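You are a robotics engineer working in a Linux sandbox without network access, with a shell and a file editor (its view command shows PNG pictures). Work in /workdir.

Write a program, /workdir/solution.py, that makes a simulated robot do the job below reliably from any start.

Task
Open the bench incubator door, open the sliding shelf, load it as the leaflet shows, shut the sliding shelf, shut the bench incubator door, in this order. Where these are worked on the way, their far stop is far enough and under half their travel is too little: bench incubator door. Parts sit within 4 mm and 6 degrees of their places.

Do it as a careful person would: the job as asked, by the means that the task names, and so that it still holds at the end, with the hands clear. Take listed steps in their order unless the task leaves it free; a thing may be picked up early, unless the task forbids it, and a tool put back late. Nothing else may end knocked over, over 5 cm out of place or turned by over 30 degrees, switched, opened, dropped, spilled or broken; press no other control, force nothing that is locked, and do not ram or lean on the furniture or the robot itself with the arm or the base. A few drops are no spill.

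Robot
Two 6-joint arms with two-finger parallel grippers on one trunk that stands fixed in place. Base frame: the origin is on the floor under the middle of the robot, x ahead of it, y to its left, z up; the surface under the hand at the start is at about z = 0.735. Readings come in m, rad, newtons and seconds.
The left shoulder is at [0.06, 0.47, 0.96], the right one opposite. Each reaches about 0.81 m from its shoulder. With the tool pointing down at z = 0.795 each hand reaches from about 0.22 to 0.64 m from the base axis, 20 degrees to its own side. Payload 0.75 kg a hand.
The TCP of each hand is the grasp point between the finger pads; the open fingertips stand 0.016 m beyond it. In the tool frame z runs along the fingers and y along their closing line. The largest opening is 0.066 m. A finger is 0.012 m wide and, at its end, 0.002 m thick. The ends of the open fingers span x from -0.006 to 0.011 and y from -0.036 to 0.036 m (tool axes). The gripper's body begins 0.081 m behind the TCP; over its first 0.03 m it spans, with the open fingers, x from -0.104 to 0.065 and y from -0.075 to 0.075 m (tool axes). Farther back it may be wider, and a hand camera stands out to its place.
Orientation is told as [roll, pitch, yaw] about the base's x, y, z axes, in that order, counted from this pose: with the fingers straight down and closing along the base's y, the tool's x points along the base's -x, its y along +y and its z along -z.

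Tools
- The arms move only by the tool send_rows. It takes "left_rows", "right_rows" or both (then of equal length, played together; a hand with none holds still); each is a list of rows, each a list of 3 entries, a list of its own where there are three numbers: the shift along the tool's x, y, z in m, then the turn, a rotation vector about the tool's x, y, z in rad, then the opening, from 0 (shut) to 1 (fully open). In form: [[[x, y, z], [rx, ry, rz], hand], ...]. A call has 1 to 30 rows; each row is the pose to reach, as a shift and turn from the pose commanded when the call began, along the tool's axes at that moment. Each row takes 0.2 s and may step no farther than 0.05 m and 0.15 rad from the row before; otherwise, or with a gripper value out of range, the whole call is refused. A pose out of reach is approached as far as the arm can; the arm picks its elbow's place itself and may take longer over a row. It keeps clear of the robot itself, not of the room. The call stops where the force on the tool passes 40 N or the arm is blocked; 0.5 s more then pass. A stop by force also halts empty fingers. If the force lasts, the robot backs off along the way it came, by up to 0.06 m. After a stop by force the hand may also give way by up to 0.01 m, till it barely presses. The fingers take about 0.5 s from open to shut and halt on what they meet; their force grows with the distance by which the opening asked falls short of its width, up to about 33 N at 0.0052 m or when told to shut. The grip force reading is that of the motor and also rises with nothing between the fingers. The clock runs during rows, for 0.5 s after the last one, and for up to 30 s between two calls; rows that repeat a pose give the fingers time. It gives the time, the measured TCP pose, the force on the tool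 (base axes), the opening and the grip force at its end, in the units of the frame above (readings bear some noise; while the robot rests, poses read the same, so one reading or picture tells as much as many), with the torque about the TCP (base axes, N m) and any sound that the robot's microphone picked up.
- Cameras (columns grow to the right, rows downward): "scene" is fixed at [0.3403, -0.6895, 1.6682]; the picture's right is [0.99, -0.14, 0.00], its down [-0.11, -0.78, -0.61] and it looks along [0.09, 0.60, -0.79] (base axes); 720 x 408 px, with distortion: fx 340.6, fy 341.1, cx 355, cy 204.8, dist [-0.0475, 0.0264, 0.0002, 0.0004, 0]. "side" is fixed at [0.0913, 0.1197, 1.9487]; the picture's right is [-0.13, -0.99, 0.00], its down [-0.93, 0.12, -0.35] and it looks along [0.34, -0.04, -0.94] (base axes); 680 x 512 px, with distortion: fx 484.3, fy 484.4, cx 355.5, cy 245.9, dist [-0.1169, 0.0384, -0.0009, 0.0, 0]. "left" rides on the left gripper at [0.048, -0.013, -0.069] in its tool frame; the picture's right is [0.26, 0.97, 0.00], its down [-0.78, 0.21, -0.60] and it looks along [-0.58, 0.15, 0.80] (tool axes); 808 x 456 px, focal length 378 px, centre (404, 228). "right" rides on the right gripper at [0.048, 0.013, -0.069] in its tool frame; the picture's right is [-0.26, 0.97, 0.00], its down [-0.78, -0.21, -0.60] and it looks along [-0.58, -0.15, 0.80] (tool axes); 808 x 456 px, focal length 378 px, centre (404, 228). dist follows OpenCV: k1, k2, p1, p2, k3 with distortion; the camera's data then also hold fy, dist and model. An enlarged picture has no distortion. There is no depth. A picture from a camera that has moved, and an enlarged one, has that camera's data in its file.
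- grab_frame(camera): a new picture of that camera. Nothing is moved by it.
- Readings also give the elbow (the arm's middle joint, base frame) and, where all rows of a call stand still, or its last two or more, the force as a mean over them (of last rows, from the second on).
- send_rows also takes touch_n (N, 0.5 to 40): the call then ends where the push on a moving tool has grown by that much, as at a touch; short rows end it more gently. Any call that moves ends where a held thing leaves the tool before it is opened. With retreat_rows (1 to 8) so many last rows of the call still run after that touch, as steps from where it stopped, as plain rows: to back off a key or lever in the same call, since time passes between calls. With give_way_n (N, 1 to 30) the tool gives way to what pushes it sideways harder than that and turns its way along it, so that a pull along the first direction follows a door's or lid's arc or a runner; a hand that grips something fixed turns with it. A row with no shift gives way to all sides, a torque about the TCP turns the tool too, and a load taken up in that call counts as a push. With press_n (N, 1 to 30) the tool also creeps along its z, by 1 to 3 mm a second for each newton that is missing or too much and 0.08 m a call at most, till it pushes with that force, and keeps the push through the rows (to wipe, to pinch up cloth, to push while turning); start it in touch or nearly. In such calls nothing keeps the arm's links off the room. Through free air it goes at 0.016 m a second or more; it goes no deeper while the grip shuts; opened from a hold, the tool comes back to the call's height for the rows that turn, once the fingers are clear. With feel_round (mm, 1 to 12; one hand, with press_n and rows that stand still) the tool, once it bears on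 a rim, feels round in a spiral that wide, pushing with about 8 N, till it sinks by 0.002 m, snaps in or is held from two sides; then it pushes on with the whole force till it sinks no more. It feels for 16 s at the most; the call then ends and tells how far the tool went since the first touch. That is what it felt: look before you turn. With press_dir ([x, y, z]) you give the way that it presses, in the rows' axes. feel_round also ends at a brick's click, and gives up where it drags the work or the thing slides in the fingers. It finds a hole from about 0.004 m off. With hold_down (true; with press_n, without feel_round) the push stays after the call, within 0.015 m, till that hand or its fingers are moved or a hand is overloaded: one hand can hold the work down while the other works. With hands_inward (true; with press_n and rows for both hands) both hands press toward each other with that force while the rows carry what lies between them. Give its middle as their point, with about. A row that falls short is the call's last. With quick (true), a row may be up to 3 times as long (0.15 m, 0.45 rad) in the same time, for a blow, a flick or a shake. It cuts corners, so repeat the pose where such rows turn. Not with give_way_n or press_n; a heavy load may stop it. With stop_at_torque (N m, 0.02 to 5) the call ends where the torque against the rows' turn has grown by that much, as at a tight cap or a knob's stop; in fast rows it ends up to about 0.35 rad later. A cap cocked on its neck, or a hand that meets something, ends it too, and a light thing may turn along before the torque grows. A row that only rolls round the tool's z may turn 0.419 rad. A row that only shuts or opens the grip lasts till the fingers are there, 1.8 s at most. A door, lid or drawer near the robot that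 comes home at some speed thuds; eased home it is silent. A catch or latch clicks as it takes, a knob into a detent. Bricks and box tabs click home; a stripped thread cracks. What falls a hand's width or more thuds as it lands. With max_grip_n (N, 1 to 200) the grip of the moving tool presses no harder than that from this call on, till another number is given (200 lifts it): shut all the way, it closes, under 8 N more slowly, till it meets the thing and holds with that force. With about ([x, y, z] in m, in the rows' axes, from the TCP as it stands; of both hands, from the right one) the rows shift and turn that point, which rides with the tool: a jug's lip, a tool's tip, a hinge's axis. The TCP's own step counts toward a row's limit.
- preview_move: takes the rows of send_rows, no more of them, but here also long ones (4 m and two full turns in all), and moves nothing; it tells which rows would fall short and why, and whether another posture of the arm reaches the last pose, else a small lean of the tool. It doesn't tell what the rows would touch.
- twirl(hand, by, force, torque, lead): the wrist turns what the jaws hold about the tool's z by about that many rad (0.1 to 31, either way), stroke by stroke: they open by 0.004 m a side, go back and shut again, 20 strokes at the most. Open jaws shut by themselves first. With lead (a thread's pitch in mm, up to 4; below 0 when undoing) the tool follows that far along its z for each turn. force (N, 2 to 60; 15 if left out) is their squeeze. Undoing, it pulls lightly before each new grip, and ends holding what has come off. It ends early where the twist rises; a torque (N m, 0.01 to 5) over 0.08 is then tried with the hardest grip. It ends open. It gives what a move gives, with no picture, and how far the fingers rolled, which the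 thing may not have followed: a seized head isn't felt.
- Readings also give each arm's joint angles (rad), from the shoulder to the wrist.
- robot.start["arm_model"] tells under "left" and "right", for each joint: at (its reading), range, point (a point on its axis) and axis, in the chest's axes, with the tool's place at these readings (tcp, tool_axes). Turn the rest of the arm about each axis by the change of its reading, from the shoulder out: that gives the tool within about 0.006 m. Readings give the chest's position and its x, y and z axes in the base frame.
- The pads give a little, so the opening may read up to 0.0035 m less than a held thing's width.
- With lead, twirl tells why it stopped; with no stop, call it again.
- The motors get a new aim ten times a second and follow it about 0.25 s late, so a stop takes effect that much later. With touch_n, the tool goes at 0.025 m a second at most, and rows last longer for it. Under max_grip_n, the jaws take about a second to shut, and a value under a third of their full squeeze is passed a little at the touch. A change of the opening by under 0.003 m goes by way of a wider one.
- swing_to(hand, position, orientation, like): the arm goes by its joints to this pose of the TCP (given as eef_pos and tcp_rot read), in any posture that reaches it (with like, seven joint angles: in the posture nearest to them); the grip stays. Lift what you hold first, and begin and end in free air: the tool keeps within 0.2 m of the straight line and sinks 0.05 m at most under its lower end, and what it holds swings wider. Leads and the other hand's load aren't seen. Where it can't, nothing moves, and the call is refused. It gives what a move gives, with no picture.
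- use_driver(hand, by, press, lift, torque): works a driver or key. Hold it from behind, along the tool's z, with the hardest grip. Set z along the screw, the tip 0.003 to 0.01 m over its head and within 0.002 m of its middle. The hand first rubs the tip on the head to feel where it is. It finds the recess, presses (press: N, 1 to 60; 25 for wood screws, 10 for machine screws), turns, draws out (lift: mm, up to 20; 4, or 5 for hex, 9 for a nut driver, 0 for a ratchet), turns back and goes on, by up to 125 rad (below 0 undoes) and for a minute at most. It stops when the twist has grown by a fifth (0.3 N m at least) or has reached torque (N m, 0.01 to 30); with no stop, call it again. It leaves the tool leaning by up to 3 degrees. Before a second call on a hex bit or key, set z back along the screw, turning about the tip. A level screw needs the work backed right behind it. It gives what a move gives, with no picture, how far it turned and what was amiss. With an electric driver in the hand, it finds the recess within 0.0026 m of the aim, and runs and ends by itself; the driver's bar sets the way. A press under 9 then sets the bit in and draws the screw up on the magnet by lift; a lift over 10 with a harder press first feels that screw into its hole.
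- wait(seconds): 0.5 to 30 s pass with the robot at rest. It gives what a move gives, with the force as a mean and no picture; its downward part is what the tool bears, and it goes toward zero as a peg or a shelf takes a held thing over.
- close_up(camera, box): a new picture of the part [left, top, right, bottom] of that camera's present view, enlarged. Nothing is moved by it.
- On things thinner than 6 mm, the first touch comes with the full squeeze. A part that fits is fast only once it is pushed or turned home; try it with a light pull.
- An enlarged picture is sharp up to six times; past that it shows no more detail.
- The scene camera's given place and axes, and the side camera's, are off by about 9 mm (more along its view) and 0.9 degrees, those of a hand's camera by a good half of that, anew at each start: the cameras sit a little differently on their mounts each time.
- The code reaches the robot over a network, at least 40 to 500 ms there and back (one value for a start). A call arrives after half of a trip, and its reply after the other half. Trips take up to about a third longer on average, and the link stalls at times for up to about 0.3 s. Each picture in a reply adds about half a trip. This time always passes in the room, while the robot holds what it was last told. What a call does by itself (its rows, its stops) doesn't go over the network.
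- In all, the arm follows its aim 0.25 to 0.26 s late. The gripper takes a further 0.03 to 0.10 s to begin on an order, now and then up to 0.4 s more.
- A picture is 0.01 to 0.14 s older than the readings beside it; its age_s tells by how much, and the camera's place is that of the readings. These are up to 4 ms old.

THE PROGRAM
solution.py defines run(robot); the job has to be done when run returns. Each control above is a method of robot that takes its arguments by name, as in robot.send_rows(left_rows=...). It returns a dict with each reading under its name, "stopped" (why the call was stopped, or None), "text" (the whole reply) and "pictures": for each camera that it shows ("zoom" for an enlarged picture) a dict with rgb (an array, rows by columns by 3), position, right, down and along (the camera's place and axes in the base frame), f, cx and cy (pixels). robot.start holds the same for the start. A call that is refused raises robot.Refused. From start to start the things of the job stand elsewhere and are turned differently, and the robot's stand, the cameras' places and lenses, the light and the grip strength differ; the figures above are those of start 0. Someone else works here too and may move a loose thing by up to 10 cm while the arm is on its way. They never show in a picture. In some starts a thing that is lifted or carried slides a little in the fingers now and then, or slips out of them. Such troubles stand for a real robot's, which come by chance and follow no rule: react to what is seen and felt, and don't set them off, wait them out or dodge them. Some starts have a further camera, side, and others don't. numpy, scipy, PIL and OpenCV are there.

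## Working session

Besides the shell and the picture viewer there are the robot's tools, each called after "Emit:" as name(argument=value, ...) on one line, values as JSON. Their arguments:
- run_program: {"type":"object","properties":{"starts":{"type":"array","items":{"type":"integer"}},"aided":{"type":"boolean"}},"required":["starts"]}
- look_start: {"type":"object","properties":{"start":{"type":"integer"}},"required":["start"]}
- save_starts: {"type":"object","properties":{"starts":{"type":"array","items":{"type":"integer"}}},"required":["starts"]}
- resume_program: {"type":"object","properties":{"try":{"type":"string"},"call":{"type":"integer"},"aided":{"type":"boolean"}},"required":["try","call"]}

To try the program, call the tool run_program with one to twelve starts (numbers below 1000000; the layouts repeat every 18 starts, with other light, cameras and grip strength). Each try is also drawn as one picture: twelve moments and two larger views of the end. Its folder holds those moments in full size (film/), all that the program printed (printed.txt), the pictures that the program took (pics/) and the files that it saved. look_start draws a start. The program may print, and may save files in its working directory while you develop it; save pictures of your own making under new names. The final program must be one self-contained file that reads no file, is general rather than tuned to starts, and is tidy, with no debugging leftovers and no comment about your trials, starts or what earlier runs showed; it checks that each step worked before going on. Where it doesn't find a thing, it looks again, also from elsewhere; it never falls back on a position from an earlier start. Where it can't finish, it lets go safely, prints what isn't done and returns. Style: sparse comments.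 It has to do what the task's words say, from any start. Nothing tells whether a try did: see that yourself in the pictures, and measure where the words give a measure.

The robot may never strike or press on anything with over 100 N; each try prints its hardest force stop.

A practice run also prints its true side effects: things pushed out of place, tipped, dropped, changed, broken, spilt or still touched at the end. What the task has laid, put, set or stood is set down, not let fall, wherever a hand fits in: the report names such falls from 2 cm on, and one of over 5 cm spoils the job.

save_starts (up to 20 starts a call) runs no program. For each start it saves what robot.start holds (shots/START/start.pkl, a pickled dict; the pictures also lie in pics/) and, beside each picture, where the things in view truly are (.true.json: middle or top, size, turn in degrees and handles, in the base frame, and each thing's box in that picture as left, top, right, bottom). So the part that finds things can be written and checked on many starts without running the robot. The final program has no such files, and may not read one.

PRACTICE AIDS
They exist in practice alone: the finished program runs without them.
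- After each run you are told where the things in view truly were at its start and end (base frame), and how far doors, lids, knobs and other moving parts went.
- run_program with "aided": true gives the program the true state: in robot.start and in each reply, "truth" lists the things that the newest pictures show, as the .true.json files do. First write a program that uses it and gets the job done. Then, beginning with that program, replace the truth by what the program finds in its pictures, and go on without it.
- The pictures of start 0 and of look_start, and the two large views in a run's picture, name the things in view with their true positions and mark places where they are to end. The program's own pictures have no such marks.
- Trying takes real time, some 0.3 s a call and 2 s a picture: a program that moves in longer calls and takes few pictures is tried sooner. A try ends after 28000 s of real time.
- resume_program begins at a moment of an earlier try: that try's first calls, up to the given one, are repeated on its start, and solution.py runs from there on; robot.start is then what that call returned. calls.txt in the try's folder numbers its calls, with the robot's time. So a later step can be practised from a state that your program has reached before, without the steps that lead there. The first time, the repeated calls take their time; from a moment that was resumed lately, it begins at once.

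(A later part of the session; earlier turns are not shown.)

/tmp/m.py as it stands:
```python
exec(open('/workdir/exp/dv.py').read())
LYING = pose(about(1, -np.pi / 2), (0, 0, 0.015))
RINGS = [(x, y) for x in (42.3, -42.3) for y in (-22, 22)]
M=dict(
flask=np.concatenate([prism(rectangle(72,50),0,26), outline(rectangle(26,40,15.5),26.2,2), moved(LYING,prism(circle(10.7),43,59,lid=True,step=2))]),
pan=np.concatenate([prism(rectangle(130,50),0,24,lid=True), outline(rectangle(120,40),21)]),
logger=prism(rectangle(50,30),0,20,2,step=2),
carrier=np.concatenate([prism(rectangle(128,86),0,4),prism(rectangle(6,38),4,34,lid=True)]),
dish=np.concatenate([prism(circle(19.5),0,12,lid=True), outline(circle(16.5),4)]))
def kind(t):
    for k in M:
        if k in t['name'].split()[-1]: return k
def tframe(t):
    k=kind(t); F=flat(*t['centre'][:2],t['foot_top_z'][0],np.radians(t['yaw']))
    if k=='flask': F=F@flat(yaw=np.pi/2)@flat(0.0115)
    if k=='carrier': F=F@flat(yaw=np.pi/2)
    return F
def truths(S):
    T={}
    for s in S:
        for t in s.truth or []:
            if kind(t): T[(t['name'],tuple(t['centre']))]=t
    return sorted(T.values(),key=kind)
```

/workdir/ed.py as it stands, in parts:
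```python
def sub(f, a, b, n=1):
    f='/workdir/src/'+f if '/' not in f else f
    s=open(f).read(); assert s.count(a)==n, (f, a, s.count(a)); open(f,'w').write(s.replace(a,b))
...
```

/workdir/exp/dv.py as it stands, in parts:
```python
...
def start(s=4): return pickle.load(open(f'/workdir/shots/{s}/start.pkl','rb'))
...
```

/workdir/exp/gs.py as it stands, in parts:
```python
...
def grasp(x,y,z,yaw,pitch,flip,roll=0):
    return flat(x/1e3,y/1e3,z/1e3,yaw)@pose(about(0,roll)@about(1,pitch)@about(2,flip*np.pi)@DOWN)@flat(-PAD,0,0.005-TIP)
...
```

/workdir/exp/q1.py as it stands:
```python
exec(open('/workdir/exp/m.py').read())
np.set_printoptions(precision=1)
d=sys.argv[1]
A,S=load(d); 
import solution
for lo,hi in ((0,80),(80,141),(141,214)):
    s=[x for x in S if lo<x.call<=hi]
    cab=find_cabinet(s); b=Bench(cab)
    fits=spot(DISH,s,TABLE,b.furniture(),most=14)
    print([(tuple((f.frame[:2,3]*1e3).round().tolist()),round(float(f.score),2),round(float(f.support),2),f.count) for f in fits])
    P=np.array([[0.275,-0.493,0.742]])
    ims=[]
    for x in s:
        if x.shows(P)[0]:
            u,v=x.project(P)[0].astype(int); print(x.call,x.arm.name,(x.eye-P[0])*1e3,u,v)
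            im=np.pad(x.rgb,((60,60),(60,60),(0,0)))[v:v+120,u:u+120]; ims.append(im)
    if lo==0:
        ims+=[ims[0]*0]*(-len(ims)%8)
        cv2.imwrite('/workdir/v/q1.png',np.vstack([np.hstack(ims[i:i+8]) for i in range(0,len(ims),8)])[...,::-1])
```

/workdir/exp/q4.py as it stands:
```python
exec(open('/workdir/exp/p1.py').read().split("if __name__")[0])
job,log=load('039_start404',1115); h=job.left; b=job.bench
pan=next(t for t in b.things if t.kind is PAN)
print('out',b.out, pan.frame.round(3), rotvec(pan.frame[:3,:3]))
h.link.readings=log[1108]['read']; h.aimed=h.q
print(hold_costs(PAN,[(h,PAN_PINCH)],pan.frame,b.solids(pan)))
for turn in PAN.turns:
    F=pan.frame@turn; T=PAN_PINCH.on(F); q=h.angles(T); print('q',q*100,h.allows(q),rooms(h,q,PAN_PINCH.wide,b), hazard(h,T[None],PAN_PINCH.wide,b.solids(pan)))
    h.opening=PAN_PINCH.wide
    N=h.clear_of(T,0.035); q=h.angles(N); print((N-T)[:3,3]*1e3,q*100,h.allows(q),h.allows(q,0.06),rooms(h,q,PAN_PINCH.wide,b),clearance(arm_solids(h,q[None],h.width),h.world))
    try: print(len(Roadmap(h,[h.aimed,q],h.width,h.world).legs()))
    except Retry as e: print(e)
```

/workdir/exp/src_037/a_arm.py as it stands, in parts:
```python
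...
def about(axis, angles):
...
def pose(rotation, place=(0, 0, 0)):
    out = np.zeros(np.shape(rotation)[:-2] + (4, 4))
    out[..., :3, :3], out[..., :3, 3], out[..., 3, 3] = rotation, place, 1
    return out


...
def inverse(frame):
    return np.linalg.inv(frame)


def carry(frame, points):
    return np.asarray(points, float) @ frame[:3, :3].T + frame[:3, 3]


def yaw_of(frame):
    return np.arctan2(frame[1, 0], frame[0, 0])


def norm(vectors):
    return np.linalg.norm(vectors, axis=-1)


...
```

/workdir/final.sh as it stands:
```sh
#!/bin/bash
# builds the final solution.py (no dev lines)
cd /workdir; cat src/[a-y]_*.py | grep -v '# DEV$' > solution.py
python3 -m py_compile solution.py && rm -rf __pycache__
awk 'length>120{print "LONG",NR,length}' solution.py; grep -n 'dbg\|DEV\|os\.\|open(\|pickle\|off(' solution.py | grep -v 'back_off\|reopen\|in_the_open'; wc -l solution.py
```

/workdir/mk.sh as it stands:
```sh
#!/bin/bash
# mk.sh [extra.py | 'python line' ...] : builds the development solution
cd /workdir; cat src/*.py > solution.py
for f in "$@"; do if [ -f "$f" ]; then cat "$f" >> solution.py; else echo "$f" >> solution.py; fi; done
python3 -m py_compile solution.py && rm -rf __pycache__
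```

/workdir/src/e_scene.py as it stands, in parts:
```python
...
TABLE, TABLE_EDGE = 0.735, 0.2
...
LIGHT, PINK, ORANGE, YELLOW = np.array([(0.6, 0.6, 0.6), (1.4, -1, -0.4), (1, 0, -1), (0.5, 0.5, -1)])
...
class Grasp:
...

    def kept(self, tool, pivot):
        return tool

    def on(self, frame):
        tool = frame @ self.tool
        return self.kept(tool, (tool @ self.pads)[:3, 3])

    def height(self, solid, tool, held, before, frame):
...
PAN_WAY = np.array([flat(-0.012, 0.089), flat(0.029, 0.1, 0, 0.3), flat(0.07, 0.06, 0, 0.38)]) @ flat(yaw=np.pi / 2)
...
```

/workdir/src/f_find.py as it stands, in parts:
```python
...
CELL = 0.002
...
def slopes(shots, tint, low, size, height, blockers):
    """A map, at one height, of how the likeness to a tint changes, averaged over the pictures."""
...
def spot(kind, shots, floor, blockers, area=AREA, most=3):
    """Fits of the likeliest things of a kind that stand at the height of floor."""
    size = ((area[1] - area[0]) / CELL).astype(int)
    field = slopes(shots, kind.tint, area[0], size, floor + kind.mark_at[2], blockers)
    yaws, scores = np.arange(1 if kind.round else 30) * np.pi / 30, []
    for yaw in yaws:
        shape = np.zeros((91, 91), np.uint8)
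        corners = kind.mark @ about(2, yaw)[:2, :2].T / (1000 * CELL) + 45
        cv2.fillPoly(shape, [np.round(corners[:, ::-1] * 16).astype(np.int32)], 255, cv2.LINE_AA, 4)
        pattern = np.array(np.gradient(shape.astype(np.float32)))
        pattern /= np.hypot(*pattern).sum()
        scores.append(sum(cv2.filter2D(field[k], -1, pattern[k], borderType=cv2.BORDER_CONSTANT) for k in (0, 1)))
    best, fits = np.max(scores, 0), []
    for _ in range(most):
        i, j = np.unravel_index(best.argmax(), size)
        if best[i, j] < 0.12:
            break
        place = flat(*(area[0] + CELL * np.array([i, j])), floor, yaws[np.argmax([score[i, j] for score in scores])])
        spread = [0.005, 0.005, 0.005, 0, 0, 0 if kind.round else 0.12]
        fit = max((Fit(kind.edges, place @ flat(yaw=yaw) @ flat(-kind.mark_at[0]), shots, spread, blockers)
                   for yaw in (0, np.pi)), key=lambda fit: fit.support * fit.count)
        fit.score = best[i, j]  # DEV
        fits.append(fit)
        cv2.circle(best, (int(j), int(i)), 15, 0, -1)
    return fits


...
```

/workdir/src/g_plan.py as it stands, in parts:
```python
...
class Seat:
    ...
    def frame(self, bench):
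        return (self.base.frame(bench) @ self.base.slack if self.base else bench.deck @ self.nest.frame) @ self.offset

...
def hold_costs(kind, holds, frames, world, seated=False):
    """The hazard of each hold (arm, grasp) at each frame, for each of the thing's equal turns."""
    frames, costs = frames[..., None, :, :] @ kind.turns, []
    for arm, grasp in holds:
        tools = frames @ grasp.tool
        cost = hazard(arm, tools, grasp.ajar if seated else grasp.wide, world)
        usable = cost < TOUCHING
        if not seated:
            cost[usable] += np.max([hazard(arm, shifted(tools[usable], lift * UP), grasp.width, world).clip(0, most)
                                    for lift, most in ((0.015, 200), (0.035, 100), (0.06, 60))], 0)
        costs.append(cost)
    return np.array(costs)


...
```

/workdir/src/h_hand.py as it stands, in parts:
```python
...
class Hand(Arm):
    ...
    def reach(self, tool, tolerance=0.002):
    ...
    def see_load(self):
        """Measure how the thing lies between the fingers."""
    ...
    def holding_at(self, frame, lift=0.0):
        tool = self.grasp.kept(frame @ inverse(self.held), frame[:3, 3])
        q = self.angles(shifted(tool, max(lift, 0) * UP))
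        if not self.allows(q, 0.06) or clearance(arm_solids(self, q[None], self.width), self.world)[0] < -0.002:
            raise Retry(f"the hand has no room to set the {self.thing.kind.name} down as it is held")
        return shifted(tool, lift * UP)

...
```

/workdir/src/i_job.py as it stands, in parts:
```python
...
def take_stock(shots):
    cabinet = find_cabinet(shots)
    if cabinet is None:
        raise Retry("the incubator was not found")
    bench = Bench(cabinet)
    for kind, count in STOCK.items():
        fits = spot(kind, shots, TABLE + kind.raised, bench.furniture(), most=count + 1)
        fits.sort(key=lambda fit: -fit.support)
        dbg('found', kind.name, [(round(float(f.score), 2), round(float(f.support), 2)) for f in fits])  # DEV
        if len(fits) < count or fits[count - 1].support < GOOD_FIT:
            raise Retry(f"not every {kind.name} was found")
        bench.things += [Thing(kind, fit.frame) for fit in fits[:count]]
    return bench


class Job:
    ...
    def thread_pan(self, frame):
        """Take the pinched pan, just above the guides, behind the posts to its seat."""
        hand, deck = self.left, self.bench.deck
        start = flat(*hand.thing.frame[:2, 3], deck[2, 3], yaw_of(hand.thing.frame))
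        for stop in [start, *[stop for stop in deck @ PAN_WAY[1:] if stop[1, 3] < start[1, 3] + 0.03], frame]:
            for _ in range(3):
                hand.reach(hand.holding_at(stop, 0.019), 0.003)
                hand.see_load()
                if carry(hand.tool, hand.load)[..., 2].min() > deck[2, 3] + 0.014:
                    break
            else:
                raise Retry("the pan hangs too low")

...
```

```bash
cd /workdir; ./lg 039_start400 | awk -F'[][]' '$2>=198 && $2<=275' | grep -v ' aim' | cut -c1-170; ./lg 039_start218 | awk -F'[][]' '$2>=256 && $2<=272' | grep -v ' aim' | cut -c1-170
```

```text
[198] MOVE pan left 0 (2.4, 64, 24, 0.52, 1, 1.6, 0.0) [423.6 138.6] None
[201] fit pan 1 0.85 108 [-1.5 0.5 1.5 -16.6 -5.1 5.8] off [0.4, 0.0, 1.1] 0.1deg tilt0
[203] fit pan 1 0.83 35 [-0.2 -0.3 -0.3 7.2 -0.2 -11.1] off [0.2, -0.4, 0.9] -0.6deg tilt0
[203] fit pan 2 0.82 143 [-0.1 -0.1 -0.3 15.9 7.5 -0.5] off [0.4, -0.3, 0.9] 0.0deg tilt0
[204] reach [1.1 -0.2 2.4]
[205] reach [1.1 -0.4 2.2]
[206] reach [1.3 -0.6 2.1]
[208] gripped pan 0.0023 0.0024
[210] load pan 0.85 54 [-1. 0.1 0.6 -48.2 -17.5 2.8] 0.0024 [-0.1, -1.1, 1.4] -0.2deg tilt3
[211] reach [0.8 0.5 -2.3]
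[212] load pan 0.86 54 [-0. 0. -0. -3.1 0.5 -0.] 0.0024 [-0.2, -1.2, 0.8] -0.3deg tilt1
[213] reach [-0.4 0.9 -2.5]
[214] load pan 0.85 54 [-0. 0. 0. -2.7 0.6 0.6] 0.0024 [-0.9, -0.9, 1.5] -0.3deg tilt1
[215] reach [-0.6 1.2 -2.4]
[216] load pan 0.85 54 [-0. 0. -0. -2.1 -0. 0.6] 0.0024 [-0.9, -0.7, 1.5] -0.3deg tilt1
[216] !!!! RETRY the pan hangs too low
[235] shelf 3 0.45 1581 [0.6 -0.2 0.1] [-0.6 0.1 0.1] [79.7, 0.1963]
[244] SEEK pan [423.9 140.5] 4 [(([406.9, 262.3, 735.7]), 0.43, 93, '[-16.7, 119.0, -87.3] -89.6deg tilt0'), (([436.4, 262.1, 735.5]), 0.5, 84, '[12.6, 118.8, -87.5] -89.
[244] MOVE pan left 0 (2.4, 64, 24, 0.52, 1, 1.6, 0.0) [423.1 142.6] None
[246] fit pan 1 0.89 108 [0.4 0.5 1. -5.5 -3. -0.7] off [-0.2, -0.1, 1.3] 0.0deg tilt0
[248] fit pan 1 0.86 36 [0. -0.5 -0. 2.1 -0. -4.] off [-0.1, -0.7, 0.5] -0.2deg tilt0
[248] fit pan 2 0.82 144 [-0. -0.3 0.3 3.4 2. -0.7] off [-0.2, -0.5, 0.7] -0.0deg tilt0
[249] reach [0.5 -1.3 2.4]
[250] reach [0.9 -1.5 2.2]
[251] reach [0.8 -0.3 1.6]
[252] gripped pan 0.0023 0.0024
[254] load pan 0.84 54 [-1.3 0.2 0.8 -49.5 -23.9 7.7] 0.0023 [-0.9, -0.6, 1.9] -0.1deg tilt3
[255] reach [0.1 0.9 -2.2]
[256] load pan 0.86 53 [-0. 0. -0. -3.3 -0.2 -0.] 0.0023 [-1.5, -0.9, 1.9] -0.3deg tilt1
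[257] reach [0. -0.9 -0.3]
[258] load pan 0.86 53 [0. 0. -0.1 -3.3 -0.6 1.] 0.0023 [-0.9, -1.2, 2.2] -0.2deg tilt1
[259] reach [-1.8 0.5 -1.5]
[260] load pan 0.81 53 [-0.1 0. -0. -2.7 0.6 -0.2] 0.0023 [-1.3, -0.8, 2.0] -0.6deg tilt1
[261] reach [-1.1 -0.2 -1.1]
[262] load pan 0.83 53 [-0.1 0. -0.1 -1.7 0.7 -0.5] 0.0023 [-1.2, -0.4, 2.1] -0.3deg tilt1
[263] reach [-2.2 -0.5 -1.5]
[264] load pan 0.84 50 [-0. 0. -0. -0.9 0.7 -0.] 0.0023 [-1.3, -0.5, 2.2] -0.4deg tilt1
[270] load pan 0.84 43 [-0. 0. 0. 11.1 3. 4.3] 0.0023 [-0.6, -1.1, 1.3] 0.1deg tilt0
[270] highest [-0. 0.2 1.1] [0.4 0.5 1.7 1.9] 1.8681 [-8.3 9.7 3.3] [79.6, 0.1961]
[256] ==== STEP 6 trial [0. 2.7] False t 598.0 cpu 66
[259] fit pan 1 0.91 108 [-2.4 3.5 -0.5 3.8 -8.5 2.7] off [0.4, -0.2, -0.5] 0.3deg tilt0
[262] fit pan 1 0.85 39 [-1.1 -0.3 -1.7 1.1 0.6 -0.6] off [-0.7, -0.5, -1.3] 0.2deg tilt0
[262] fit pan 2 0.73 148 [0.1 -0.6 -2.6 -7.1 8.4 -2.9] off [0.7, -0.6, -2.1] 0.1deg tilt0
[263] reach [-0.7 -0.6 0.8]
[264] gripped pan 0.0026 0.0024
[266] load pan 0.7 44 [0.8 0. -1.4 -47.6 -13.8 -19.6] 0.0024 [-1.8, -0.5, 0.2] -1.4deg tilt4
[267] reach [-0. 1.8 -4.1]
[268] reach [-0. 2.6 -3.8]
[269] reach [1.5 -2.4 6.]
[270] !!!! RETRY something is in the way of the left hand
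```

```bash
cd /workdir; for s in 301 305 222 14 403; do echo "#### $s"; ./lg 039_start$s | grep -v ' reach\| aim' | sed -n '/STEP 5/,$p' | grep 'STEP\|RETRY\|highest' | cut -c1-130; done
```

```text
#### 301
[207] ==== STEP 5 loading part 1 (pan) t 517.5 cpu 63
[274] highest [-0.2 -0.1 2.5] [4.2 0.2 4.8 0.7] 4.7625 [2.7 -3.7 5.4] [79.8, 0.1993]
[276] highest [0.4 0.3 -1.6] [-1.9 -2.1 -1.2 -1.3] -1.1543 [1.4 -0.3 3.6] [79.8, 0.1983]
[286] ==== STEP 6 trial [-1.9 -1.9] False t 691.5 cpu 74
[312] highest [1.1 -0.6 3.4] [6.4 -0.6 7.4 0.4] 7.4078 [0.4 -1.1 5.2] [79.8, 0.1971]
[314] highest [2.6 2.2 -1.] [-1.3 -1.7 -0.3 -0.6] -0.2653 [-8.7 12.3 2.3] [79.8, 0.1956]
[324] ==== STEP 7 trial [2.7 -0.] False t 770.3 cpu 76
[350] highest [-0.4 -0.4 3.9] [4.4 2.6 5.3 3.5] 5.3 [-0.5 -0.1 4.3] [79.7, 0.1934]
[352] highest [-0.3 0.5 -2.] [-2.4 -2. -2.1 -1.7] -1.6862 [-1.1 3.2 2.7] [79.7, 0.1927]
[362] ==== STEP 8 trial [-3.2 -3.2] True t 844.8 cpu 77
[381] !!!! RETRY forced
[441] !!!! RETRY something is in the way of the left hand
[497] highest [-0.2 -0.1 2.1] [3.4 0.5 3.8 0.8] 3.7544 [-2.9 2.3 3.8] [79.5, 0.1935]
[499] highest [-0.5 0.5 -1.1] [-1.6 -0.9 -1.3 -0.5] -0.5457 [-15.6 19.3 -0.7] [79.5, 0.1935]
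[510] ==== STEP 9 END t 1168.8 cpu 98
#### 305
[251] ==== STEP 5 loading part 1 (pan) t 566.7 cpu 87
[304] highest [0.2 1. -0.7] [-1.3 -0.3 -1. 0.] 0.0026 [1.3 -1.9 4.3] [79.8, 0.198]
[314] ==== STEP 6 trial [1.9 1.9] False t 666.9 cpu 91
[343] highest [1.2 -0.3 6.9] [6.6 7.1 6.6 7.1] 7.1475 [-3.8 3.6 9.2] [79.8, 0.1979]
[345] highest [3.2 -1.7 5.7] [5.7 6.1 5.2 5.6] 6.0758 [-2.9 3.4 6.1] [79.7, 0.1958]
[358] highest [0.7 -0.3 5.2] [5.1 6. 4.4 5.4] 6.0364 [-1.9 2.6 8.1] [79.7, 0.1958]
[360] highest [2.7 -0.5 5.] [4.7 5.8 4.1 5.2] 5.8127 [2.5 -3. 9.3] [79.7, 0.1936]
[368] highest [1.1 -0.3 5.5] [4.8 6. 4.9 6.1] 6.0801 [-11. 13.2 5.9] [79.7, 0.1948]
[370] highest [-1.4 0. -0.] [-1.1 -0.2 0.1 1.] 0.9907 [-6. 8.1 2.9] [79.7, 0.1974]
[381] ==== STEP 7 trial [-2.7 0.] False t 790.7 cpu 93
[403] highest [0.1 -0.3 3.5] [5.4 0.2 6.9 1.7] 6.9089 [-6.6 8.3 2.2] [79.7, 0.1967]
[405] highest [0.6 0.3 0.5] [0.1 -0.7 1.8 0.9] 1.7938 [-1.8 2.7 3.4] [79.7, 0.1968]
[415] ==== STEP 8 trial [0. -4.5] True t 845.4 cpu 95
[429] !!!! RETRY forced
[495] highest [-0.5 1. -0.4] [-1.7 -1.3 0.4 0.8] 0.8173 [-11.8 14.4 3.2] [79.6, 0.194]
[505] ==== STEP 9 END t 998.1 cpu 109
#### 222
[202] ==== STEP 5 loading part 1 (pan) t 494.2 cpu 65
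[272] highest [-1.4 -1. 0.1] [-0.8 -0.6 0.7 1.] 0.979 [-13.3 14.5 3.7] [79.8, 0.1991]
[283] ==== STEP 6 trial [-0. -2.7] False t 663.0 cpu 75
[304] highest [-0.3 0.4 0.1] [-0.9 -0.3 0.5 1.2] 1.1654 [0.7 0.4 3.4] [79.8, 0.1991]
[315] ==== STEP 7 trial [1.9 1.9] False t 718.5 cpu 76
[338] highest [0.7 -1.2 7.5] [7.5 6.6 8.4 7.5] 8.3916 [1.1 -1.5 9.2] [79.8, 0.1992]
[340] highest [1.1 -4.5 6.8] [7.7 5.5 8.1 5.9] 8.1035 [-7.5 6.3 4.4] [79.8, 0.1991]
[351] highest [0.5 -0.5 7.5] [6.8 6.9 8.1 8.2] 8.1995 [-14.7 16.2 7.9] [79.8, 0.1988]
[353] highest [1.9 -3.1 6.] [5.9 5.3 6.7 6.2] 6.7197 [-1.1 1.3 6.8] [79.8, 0.197]
[363] highest [-0.5 -2.9 6.3] [6.8 3.6 9. 5.8] 8.9671 [-6.9 6.5 4.9] [79.8, 0.1981]
[365] highest [-0.6 -2.8 0.7] [0.7 -1.7 3.2 0.8] 3.1881 [-0.9 0.2 4.2] [79.8, 0.1993]
[367] highest [-0.6 -2.8 -0.5] [-1.1 -1.7 0.7 0.2] 0.6897 [4.1 -4.6 -2.] [79.8, 0.1993]
[379] ==== STEP 8 trial [-3.2 3.2] True t 840.2 cpu 79
[395] !!!! RETRY forced
[444] !!!! RETRY the left arm was stopped: stopped in row 4 (left hand): the held thing left the tool; the commanded pose is now t
[474] ==== STEP 9 END t 1077.5 cpu 100
#### 14
[210] ==== STEP 5 loading part 1 (pan) t 524.1 cpu 57
[266] highest [-0.7 -0.8 1.8] [1.3 1. 2.6 2.3] 2.6266 [1.3 -1.8 5.5] [79.4, 0.1913]
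[268] highest [-0.2 -0.9 2.2] [1.8 1.4 3.1 2.6] 3.063 [15.4 -17.8 -4.3] [79.4, 0.1913]
[278] ==== STEP 6 trial [-0. -2.7] False t 667.8 cpu 62
[304] highest [-0.9 -1.3 4.5] [8.4 0.2 8.8 0.6] 8.7711 [-11.3 13.3 1.7] [79.3, 0.1911]
[306] highest [0. 0.9 1.2] [1.8 -0.3 2.7 0.6] 2.6594 [1.2 0.3 5.2] [79.3, 0.1894]
[308] highest [1.4 1. 0.2] [0. -0.3 0.6 0.3] 0.5982 [-18.9 23.8 -0.7] [79.3, 0.1894]
[319] ==== STEP 7 trial [1.9 1.9] False t 751.0 cpu 64
[345] highest [2.3 -1.5 7.9] [9. 8. 7.8 6.7] 9.0475 [-16.6 16.2 6.6] [79.3, 0.1892]
[347] highest [6. -2. 6.6] [11.2 9.3 3.8 1.9] 11.1998 [-5.2 4.7 4.3] [79.3, 0.19]
[354] highest [-0.5 -1.9 5.] [8.2 6.7 3.2 1.7] 8.1766 [-0.7 -0.4 6.7] [79.3, 0.1898]
[356] highest [-3.3 -2.4 0.9] [0.7 0.2 1.6 1.1] 1.5616 [-0.9 -0.5 4.3] [79.3, 0.1911]
[368] ==== STEP 8 trial [3.2 -3.2] True t 859.4 cpu 66
[389] !!!! RETRY the pan hangs too low
[424] ==== STEP 9 END t 988.8 cpu 78
#### 403
[198] ==== STEP 5 loading part 1 (pan) t 482.1 cpu 66
[268] highest [-0.8 0.2 -0.3] [-0.9 -0.7 0.1 0.3] 0.257 [-9.2 11.5 3.6] [79.7, 0.1966]
[278] ==== STEP 6 trial [-1.9 1.9] False t 631.9 cpu 76
[302] highest [2.2 -2.3 4.7] [7.6 1.1 8.3 1.8] 8.3303 [1.3 -1.8 4.9] [79.7, 0.1966]
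[304] highest [0.7 -1. -0.] [-0.8 -0.6 0.6 0.7] 0.7174 [-1.8 1. 3.6] [79.7, 0.1971]
[315] ==== STEP 7 trial [-0. -2.7] False t 701.9 cpu 77
[338] highest [-0.3 -0.8 4.5] [6.6 1. 7.9 2.3] 7.9326 [1.3 -1.8 4.6] [79.7, 0.1968]
[340] highest [-0.8 -1.5 3.7] [6.5 -0.5 7.8 0.8] 7.8216 [-5.3 7.9 1.4] [79.7, 0.1964]
[347] highest [0.3 -1.5 3.9] [6.7 -0.2 7.9 1.] 7.9393 [-4.5 5.4 4.1] [79.7, 0.1964]
[349] highest [1.4 -1.7 3.9] [6.8 -0.4 8.3 1.1] 8.2917 [6.4 -5.9 4.2] [79.7, 0.1954]
[363] highest [1.6 1.9 0.2] [-1. -0.8 1.1 1.4] 1.397 [-5.6 12.2 4.] [79.6, 0.1952]
[372] ==== STEP 8 trial [-0. 4.5] True t 801.5 cpu 79
[389] !!!! RETRY forced
[452] highest [0.1 0.4 -0.] [-1. 0.7 -0.8 0.9] 0.9167 [0.2 -0.6 4.7] [79.5, 0.1939]
[463] ==== STEP 9 END t 977.8 cpu 88
```

```bash
cd /workdir; cp -r src exp/src_039; python3 - <<'E'
from ed import *
sub('a_arm','return np.arctan2(frame[1, 0], frame[0, 0])','return np.arctan2(frame[..., 1, 0], frame[..., 0, 0])')
sub('e_scene','''    def on(self, frame):
        tool = frame @ self.tool
        return self.kept(tool, (tool @ self.pads)[:3, 3])
''','''    def on(self, frames):
        return frames @ self.tool
''')
sub('e_scene','''    def kept(self, tool, pivot):
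        swing =''','''    def on(self, frames):
        pads = self.tool @ self.pads
        return pose(about(2, yaw_of(frames)) @ pads[:3, :3], (frames @ pads)[..., :3, 3]) @ inverse(self.pads)

    def kept(self, tool, pivot):
        swing =''')
sub('g_plan','tools = frames @ grasp.tool','tools = grasp.on(frames)')
sub('i_job','''        for stop in [start, *[stop for stop in deck @ PAN_WAY[1:] if stop[1, 3] < start[1, 3] + 0.03], frame]:
            for _ in range(3):
                hand.reach(hand.holding_at(stop, 0.019), 0.003)
                hand.see_load()
                if carry(hand.tool, hand.load)[..., 2].min() > deck[2, 3] + 0.014:''','''        if norm((start - frame)[:2, 3]) < 0.01:
            return
        for stop in [start, *[stop for stop in deck @ PAN_WAY[1:] if stop[1, 3] < start[1, 3] + 0.03], frame]:
            for lift, least in ((0.019, 0.014), (0.0195, 0.013), (0.021, 0.011)):
                hand.reach(hand.holding_at(stop, lift), 0.003)
                hand.see_load()
                if carry(hand.tool, hand.load)[..., 2].min() > deck[2, 3] + least:''')
sub('i_job','most=count + 1','most=count + 2')
sub('f_find','''    """Fits of the likeliest things of a kind that stand at the height of floor."""
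    size = ((area[1] - area[0]) / CELL).astype(int)
    field = slopes(shots, kind.tint, area[0], size, floor + kind.mark_at[2], blockers)''','''    """Fits of the likeliest things of a kind that stand at the height of floor."""
    size = ((area[1] - area[0]) / CELL).astype(int)
    # A dish's lid may glare white, but it is always lighter than the table.
    tint = kind.tint + 0.9 * LIGHT * (kind.round and floor == TABLE)
    field = slopes(shots, tint, area[0], size, floor + kind.mark_at[2], blockers)''')
E
cat ed.py; ./mk.sh; python3 exp/q4.py; (time python3 exp/mock.py 4) 2>&1 | tail -8 | cut -c1-200
```

```text
def sub(f, a, b, n=1):
    f='/workdir/src/'+f if '/' not in f else f
    s=open(f).read(); assert s.count(a)==n, (f, a, s.count(a)); open(f,'w').write(s.replace(a,b))
def between(f, a, b, new):
    f='/workdir/src/'+f if '/' not in f else f
    s=open(f).read(); assert s.count(a)==1,(a,s.count(a)); i=s.index(a); j=s.index(b,i+1) if b else len(s); open(f,'w').write(s[:i]+new+s[j:])
out 0.194048901092306 [[-0.   1.   0.2  0.5]
 [-1.  -0.   0.  -0.1]
 [ 0.  -0.2  1.   0.8]
 [ 0.   0.   0.   1. ]] [-0.2  0.2 -1.6]
[[5000. 5000.]]
q [-83.8 127.3  19.6 -42.4 199.7 219.7] False shelf-f1a:-8.3 shelf-f2a:6.9 shelf-cam:6.1 [5000.]
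[ 0.  0. 35.] [-83.8 122.9  19.6 -43.3 203.7 217.6] False False shelf-f1a:-10.4 [-0.]
no free way for the left arm
q [ -92.2   93.2   83.    45.6  108.3 -107.7] True cab-d405:7.3 shelf-f1a:5.8 shelf-f1b:7.6 shelf-f2a:5.9 shelf-f2b:7.7 [20.]
[-11.2  19.3  27. ] [ -91.7   79.6   99.7   46.2  105.3 -108.7] True True  [0.]
2
4 ok {'rows': 6363, 'pics': 170, 'moves': 24, 'worst': np.float64(102.72383182374851), 'margin': 0.015} 99

real	1m39.875s
user	1m37.322s
sys	0m2.724sTraceback (most recent call last):
  File "<stdin>", line 2, in <module>
  File "/workdir/ed.py", line 3, in sub
    s=open(f).read(); assert s.count(a)==n, (f, a, s.count(a)); open(f,'w').write(s.replace(a,b))
      ~~~~^^^
FileNotFoundError: [Errno 2] No such file or directory: '/workdir/src/a_arm'
```

```bash
cd /workdir; python3 - <<'E'
from ed import *
sub('a_arm.py','return np.arctan2(frame[1, 0], frame[0, 0])','return np.arctan2(frame[..., 1, 0], frame[..., 0, 0])')
sub('e_scene.py','''    def on(self, frame):
        tool = frame @ self.tool
        return self.kept(tool, (tool @ self.pads)[:3, 3])
''','''    def on(self, frames):
        return frames @ self.tool
''')
sub('e_scene.py','''    def kept(self, tool, pivot):
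        swing =''','''    def on(self, frames):
        pads = self.tool @ self.pads
        return pose(about(2, yaw_of(frames)) @ pads[:3, :3], (frames @ pads)[..., :3, 3]) @ inverse(self.pads)

    def kept(self, tool, pivot):
        swing =''')
sub('g_plan.py','tools = frames @ grasp.tool','tools = grasp.on(frames)')
sub('i_job.py','''        for stop in [start, *[stop for stop in deck @ PAN_WAY[1:] if stop[1, 3] < start[1, 3] + 0.03], frame]:
            for _ in range(3):
                hand.reach(hand.holding_at(stop, 0.019), 0.003)
                hand.see_load()
                if carry(hand.tool, hand.load)[..., 2].min() > deck[2, 3] + 0.014:''','''        if norm((start - frame)[:2, 3]) < 0.01:
            return
        for stop in [start, *[stop for stop in deck @ PAN_WAY[1:] if stop[1, 3] < start[1, 3] + 0.03], frame]:
            for lift, least in ((0.019, 0.014), (0.0195, 0.013), (0.021, 0.011)):
                hand.reach(hand.holding_at(stop, lift), 0.003)
                hand.see_load()
                if carry(hand.tool, hand.load)[..., 2].min() > deck[2, 3] + least:''')
sub('i_job.py','most=count + 1','most=count + 2')
sub('f_find.py','''    field = slopes(shots, kind.tint, area[0], size, floor + kind.mark_at[2], blockers)''','''    # A dish's lid may glare white, which on the table still tells it by its lightness.
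    tint = kind.tint + 0.9 * LIGHT * (kind.round and floor == TABLE)
    field = slopes(shots, tint, area[0], size, floor + kind.mark_at[2], blockers)''')
E
./mk.sh; python3 exp/q4.py; (python3 exp/q1.py 039_start404 | grep '^\[' | cut -c1-250) & (time python3 exp/mock.py 8) 2>&1 | tail -5 | cut -c1-200; wait; sed -n 75,125p src/i_job.py
```

```text
out 0.194048901092306 [[-0.   1.   0.2  0.5]
 [-1.  -0.   0.  -0.1]
 [ 0.  -0.2  1.   0.8]
 [ 0.   0.   0.   1. ]] [-0.2  0.2 -1.6]
[[5000.    81.5]]
q [-84.  127.3  19.6 -41.8 200.4 219.2] False shelf-f1a:-9.1 shelf-f2a:6.9 shelf-cam:6.9 [5000.]
[ 0.  0. 35.] [-84.  122.9  19.6 -42.7 204.4 217.2] False False shelf-f1a:-11.6 [-0.]
no free way for the left arm
q [ -92.4   94.1   81.2   46.   110.  -107.2] True cab-d405:7.6 shelf-f1a:5.9 shelf-f1b:7.6 shelf-f2a:5.8 shelf-f2b:7.6 [21.5]
[-11.2  19.3  27. ] [ -91.9   80.4   98.3   46.6  106.9 -108.3] True True  [0.]
2
[((381.0, 36.0), 0.74, 0.74, 1365), ((312.0, -49.0), 0.7, 0.67, 1253), ((311.0, -126.0), 0.7, 0.67, 1168), ((274.0, -493.0), 0.56, 0.6, 804), ((690.0, 293.0), 0.4, 0.06, 893), ((439.0, -335.0), 0.4, 0.12, 1048), ((505.0, 432.0), 0.37, 0.14, 1373), ((
[((381.0, 36.0), 0.74, 0.76, 1071), ((311.0, -126.0), 0.68, 0.66, 1010), ((312.0, -49.0), 0.67, 0.68, 932), ((273.0, -493.0), 0.58, 0.58, 674), ((439.0, -338.0), 0.4, 0.14, 840), ((526.0, -306.0), 0.38, 0.1, 892), ((508.0, 434.0), 0.36, 0.11, 964), (
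[((381.0, 36.0), 0.73, 0.73, 1375), ((312.0, -49.0), 0.69, 0.66, 1209), ((311.0, -126.0), 0.68, 0.65, 1191), ((274.0, -493.0), 0.54, 0.57, 717), ((527.0, -307.0), 0.4, 0.11, 1127), ((438.0, -336.0), 0.39, 0.13, 1070), ((508.0, 433.0), 0.38, 0.13, 133
8 ok {'rows': 6196, 'pics': 162, 'moves': 22, 'worst': np.float64(80.44158241023024), 'margin': 0.011} 75

real	1m18.528s
user	1m13.902s
sys	0m1.400s
            for before, angle in itertools.pairwise([bench.angle, *angles]):
                arc = [bench.door_at(step) @ DOOR_HOLD for step in np.linspace(before, angle, 12)[1:]]
                hand.follow(hand.angles(arc), 0.012)
                dbg('   door', np.degrees([angle, start + bench.bearing(hand.tool)]), hand.force)  # DEV
                lag = (angle - start - bench.bearing(hand.tool)) * np.sign(angle - before)
                if (lag > 0.013 and angle != angles[0]) or (hand.link.clicks > clicks and angle < 0.003):
                    break
        finally:
            bench.angle = start + bench.bearing(hand.tool)
            hand.release(0.036, 0.05)
            self.see_door(hand)

    def see_door(self, hand):
        bench = self.bench
        frame = bench.door_at(bench.angle)
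        for shot in itertools.islice(hand.views(carry(frame, DOOR_EDGES[DOOR_EDGES[:, 0, 1] > 0.2, 0])), 3):
            fit = Fit(DOOR_EDGES, frame, [shot], [0, 0, 0, 0, 0, 0.06], bench.solids())
            dbg('   see door', round(fit.support, 2), fit.count, np.degrees([bench.angle, bench.angle + fit.change[5]]), moving())  # DEV
            if fit.support > GOOD_FIT:
                bench.angle += fit.change[5]
                return

    def halfway(self):
        """The angle of the door at which its handle is as near to one arm as to the other."""
        return min(np.linspace(0.3, 1.2, 30), key=lambda angle: abs((self.bench.door_at(angle) @ DOOR_HOLD)[1, 3]))

    def bring_door(self, angles):
        """Swing the door to these angles, each arm doing its own part of the way."""
        halfway, way = self.halfway(), 1 if angles[0] > 1.2 else -1
        first, second = self.hands[::way]
        if (halfway - self.bench.angle) * way > 0.1:
            self.swing_door(first, [halfway])
        if abs(angles[0] - halfway) > 0.1:
            self.swing_door(second, angles)

    def open_door(self):
        self.bring_door(np.radians(np.arange(78, 96, 0.7)))
        if self.bench.angle < DOOR_ENOUGH:
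            raise Retry("the door is not open far enough")

    def shut_door(self):
        if self.bench.angle > DOOR_SHUT:
            self.bring_door(np.radians(np.arange(1.5, -3, -0.7)))
        if self.bench.angle > DOOR_SHUT:
            raise Retry("the door is not shut")

    def slide_shelf(self, places):
        """Lead the shelf by its handle through these places, till it meets a stop. Tells whether it did."""
        bench, hand = self.bench, self.left
        self.hand_shelf_to(hand)
        hand.opening = 0.03
```

```bash
cd /workdir; ./final.sh; cp solution.py exp/final_040.py; rm -rf exp/src_040; cp -r src exp/src_040
```

```text
2097 solution.py
```

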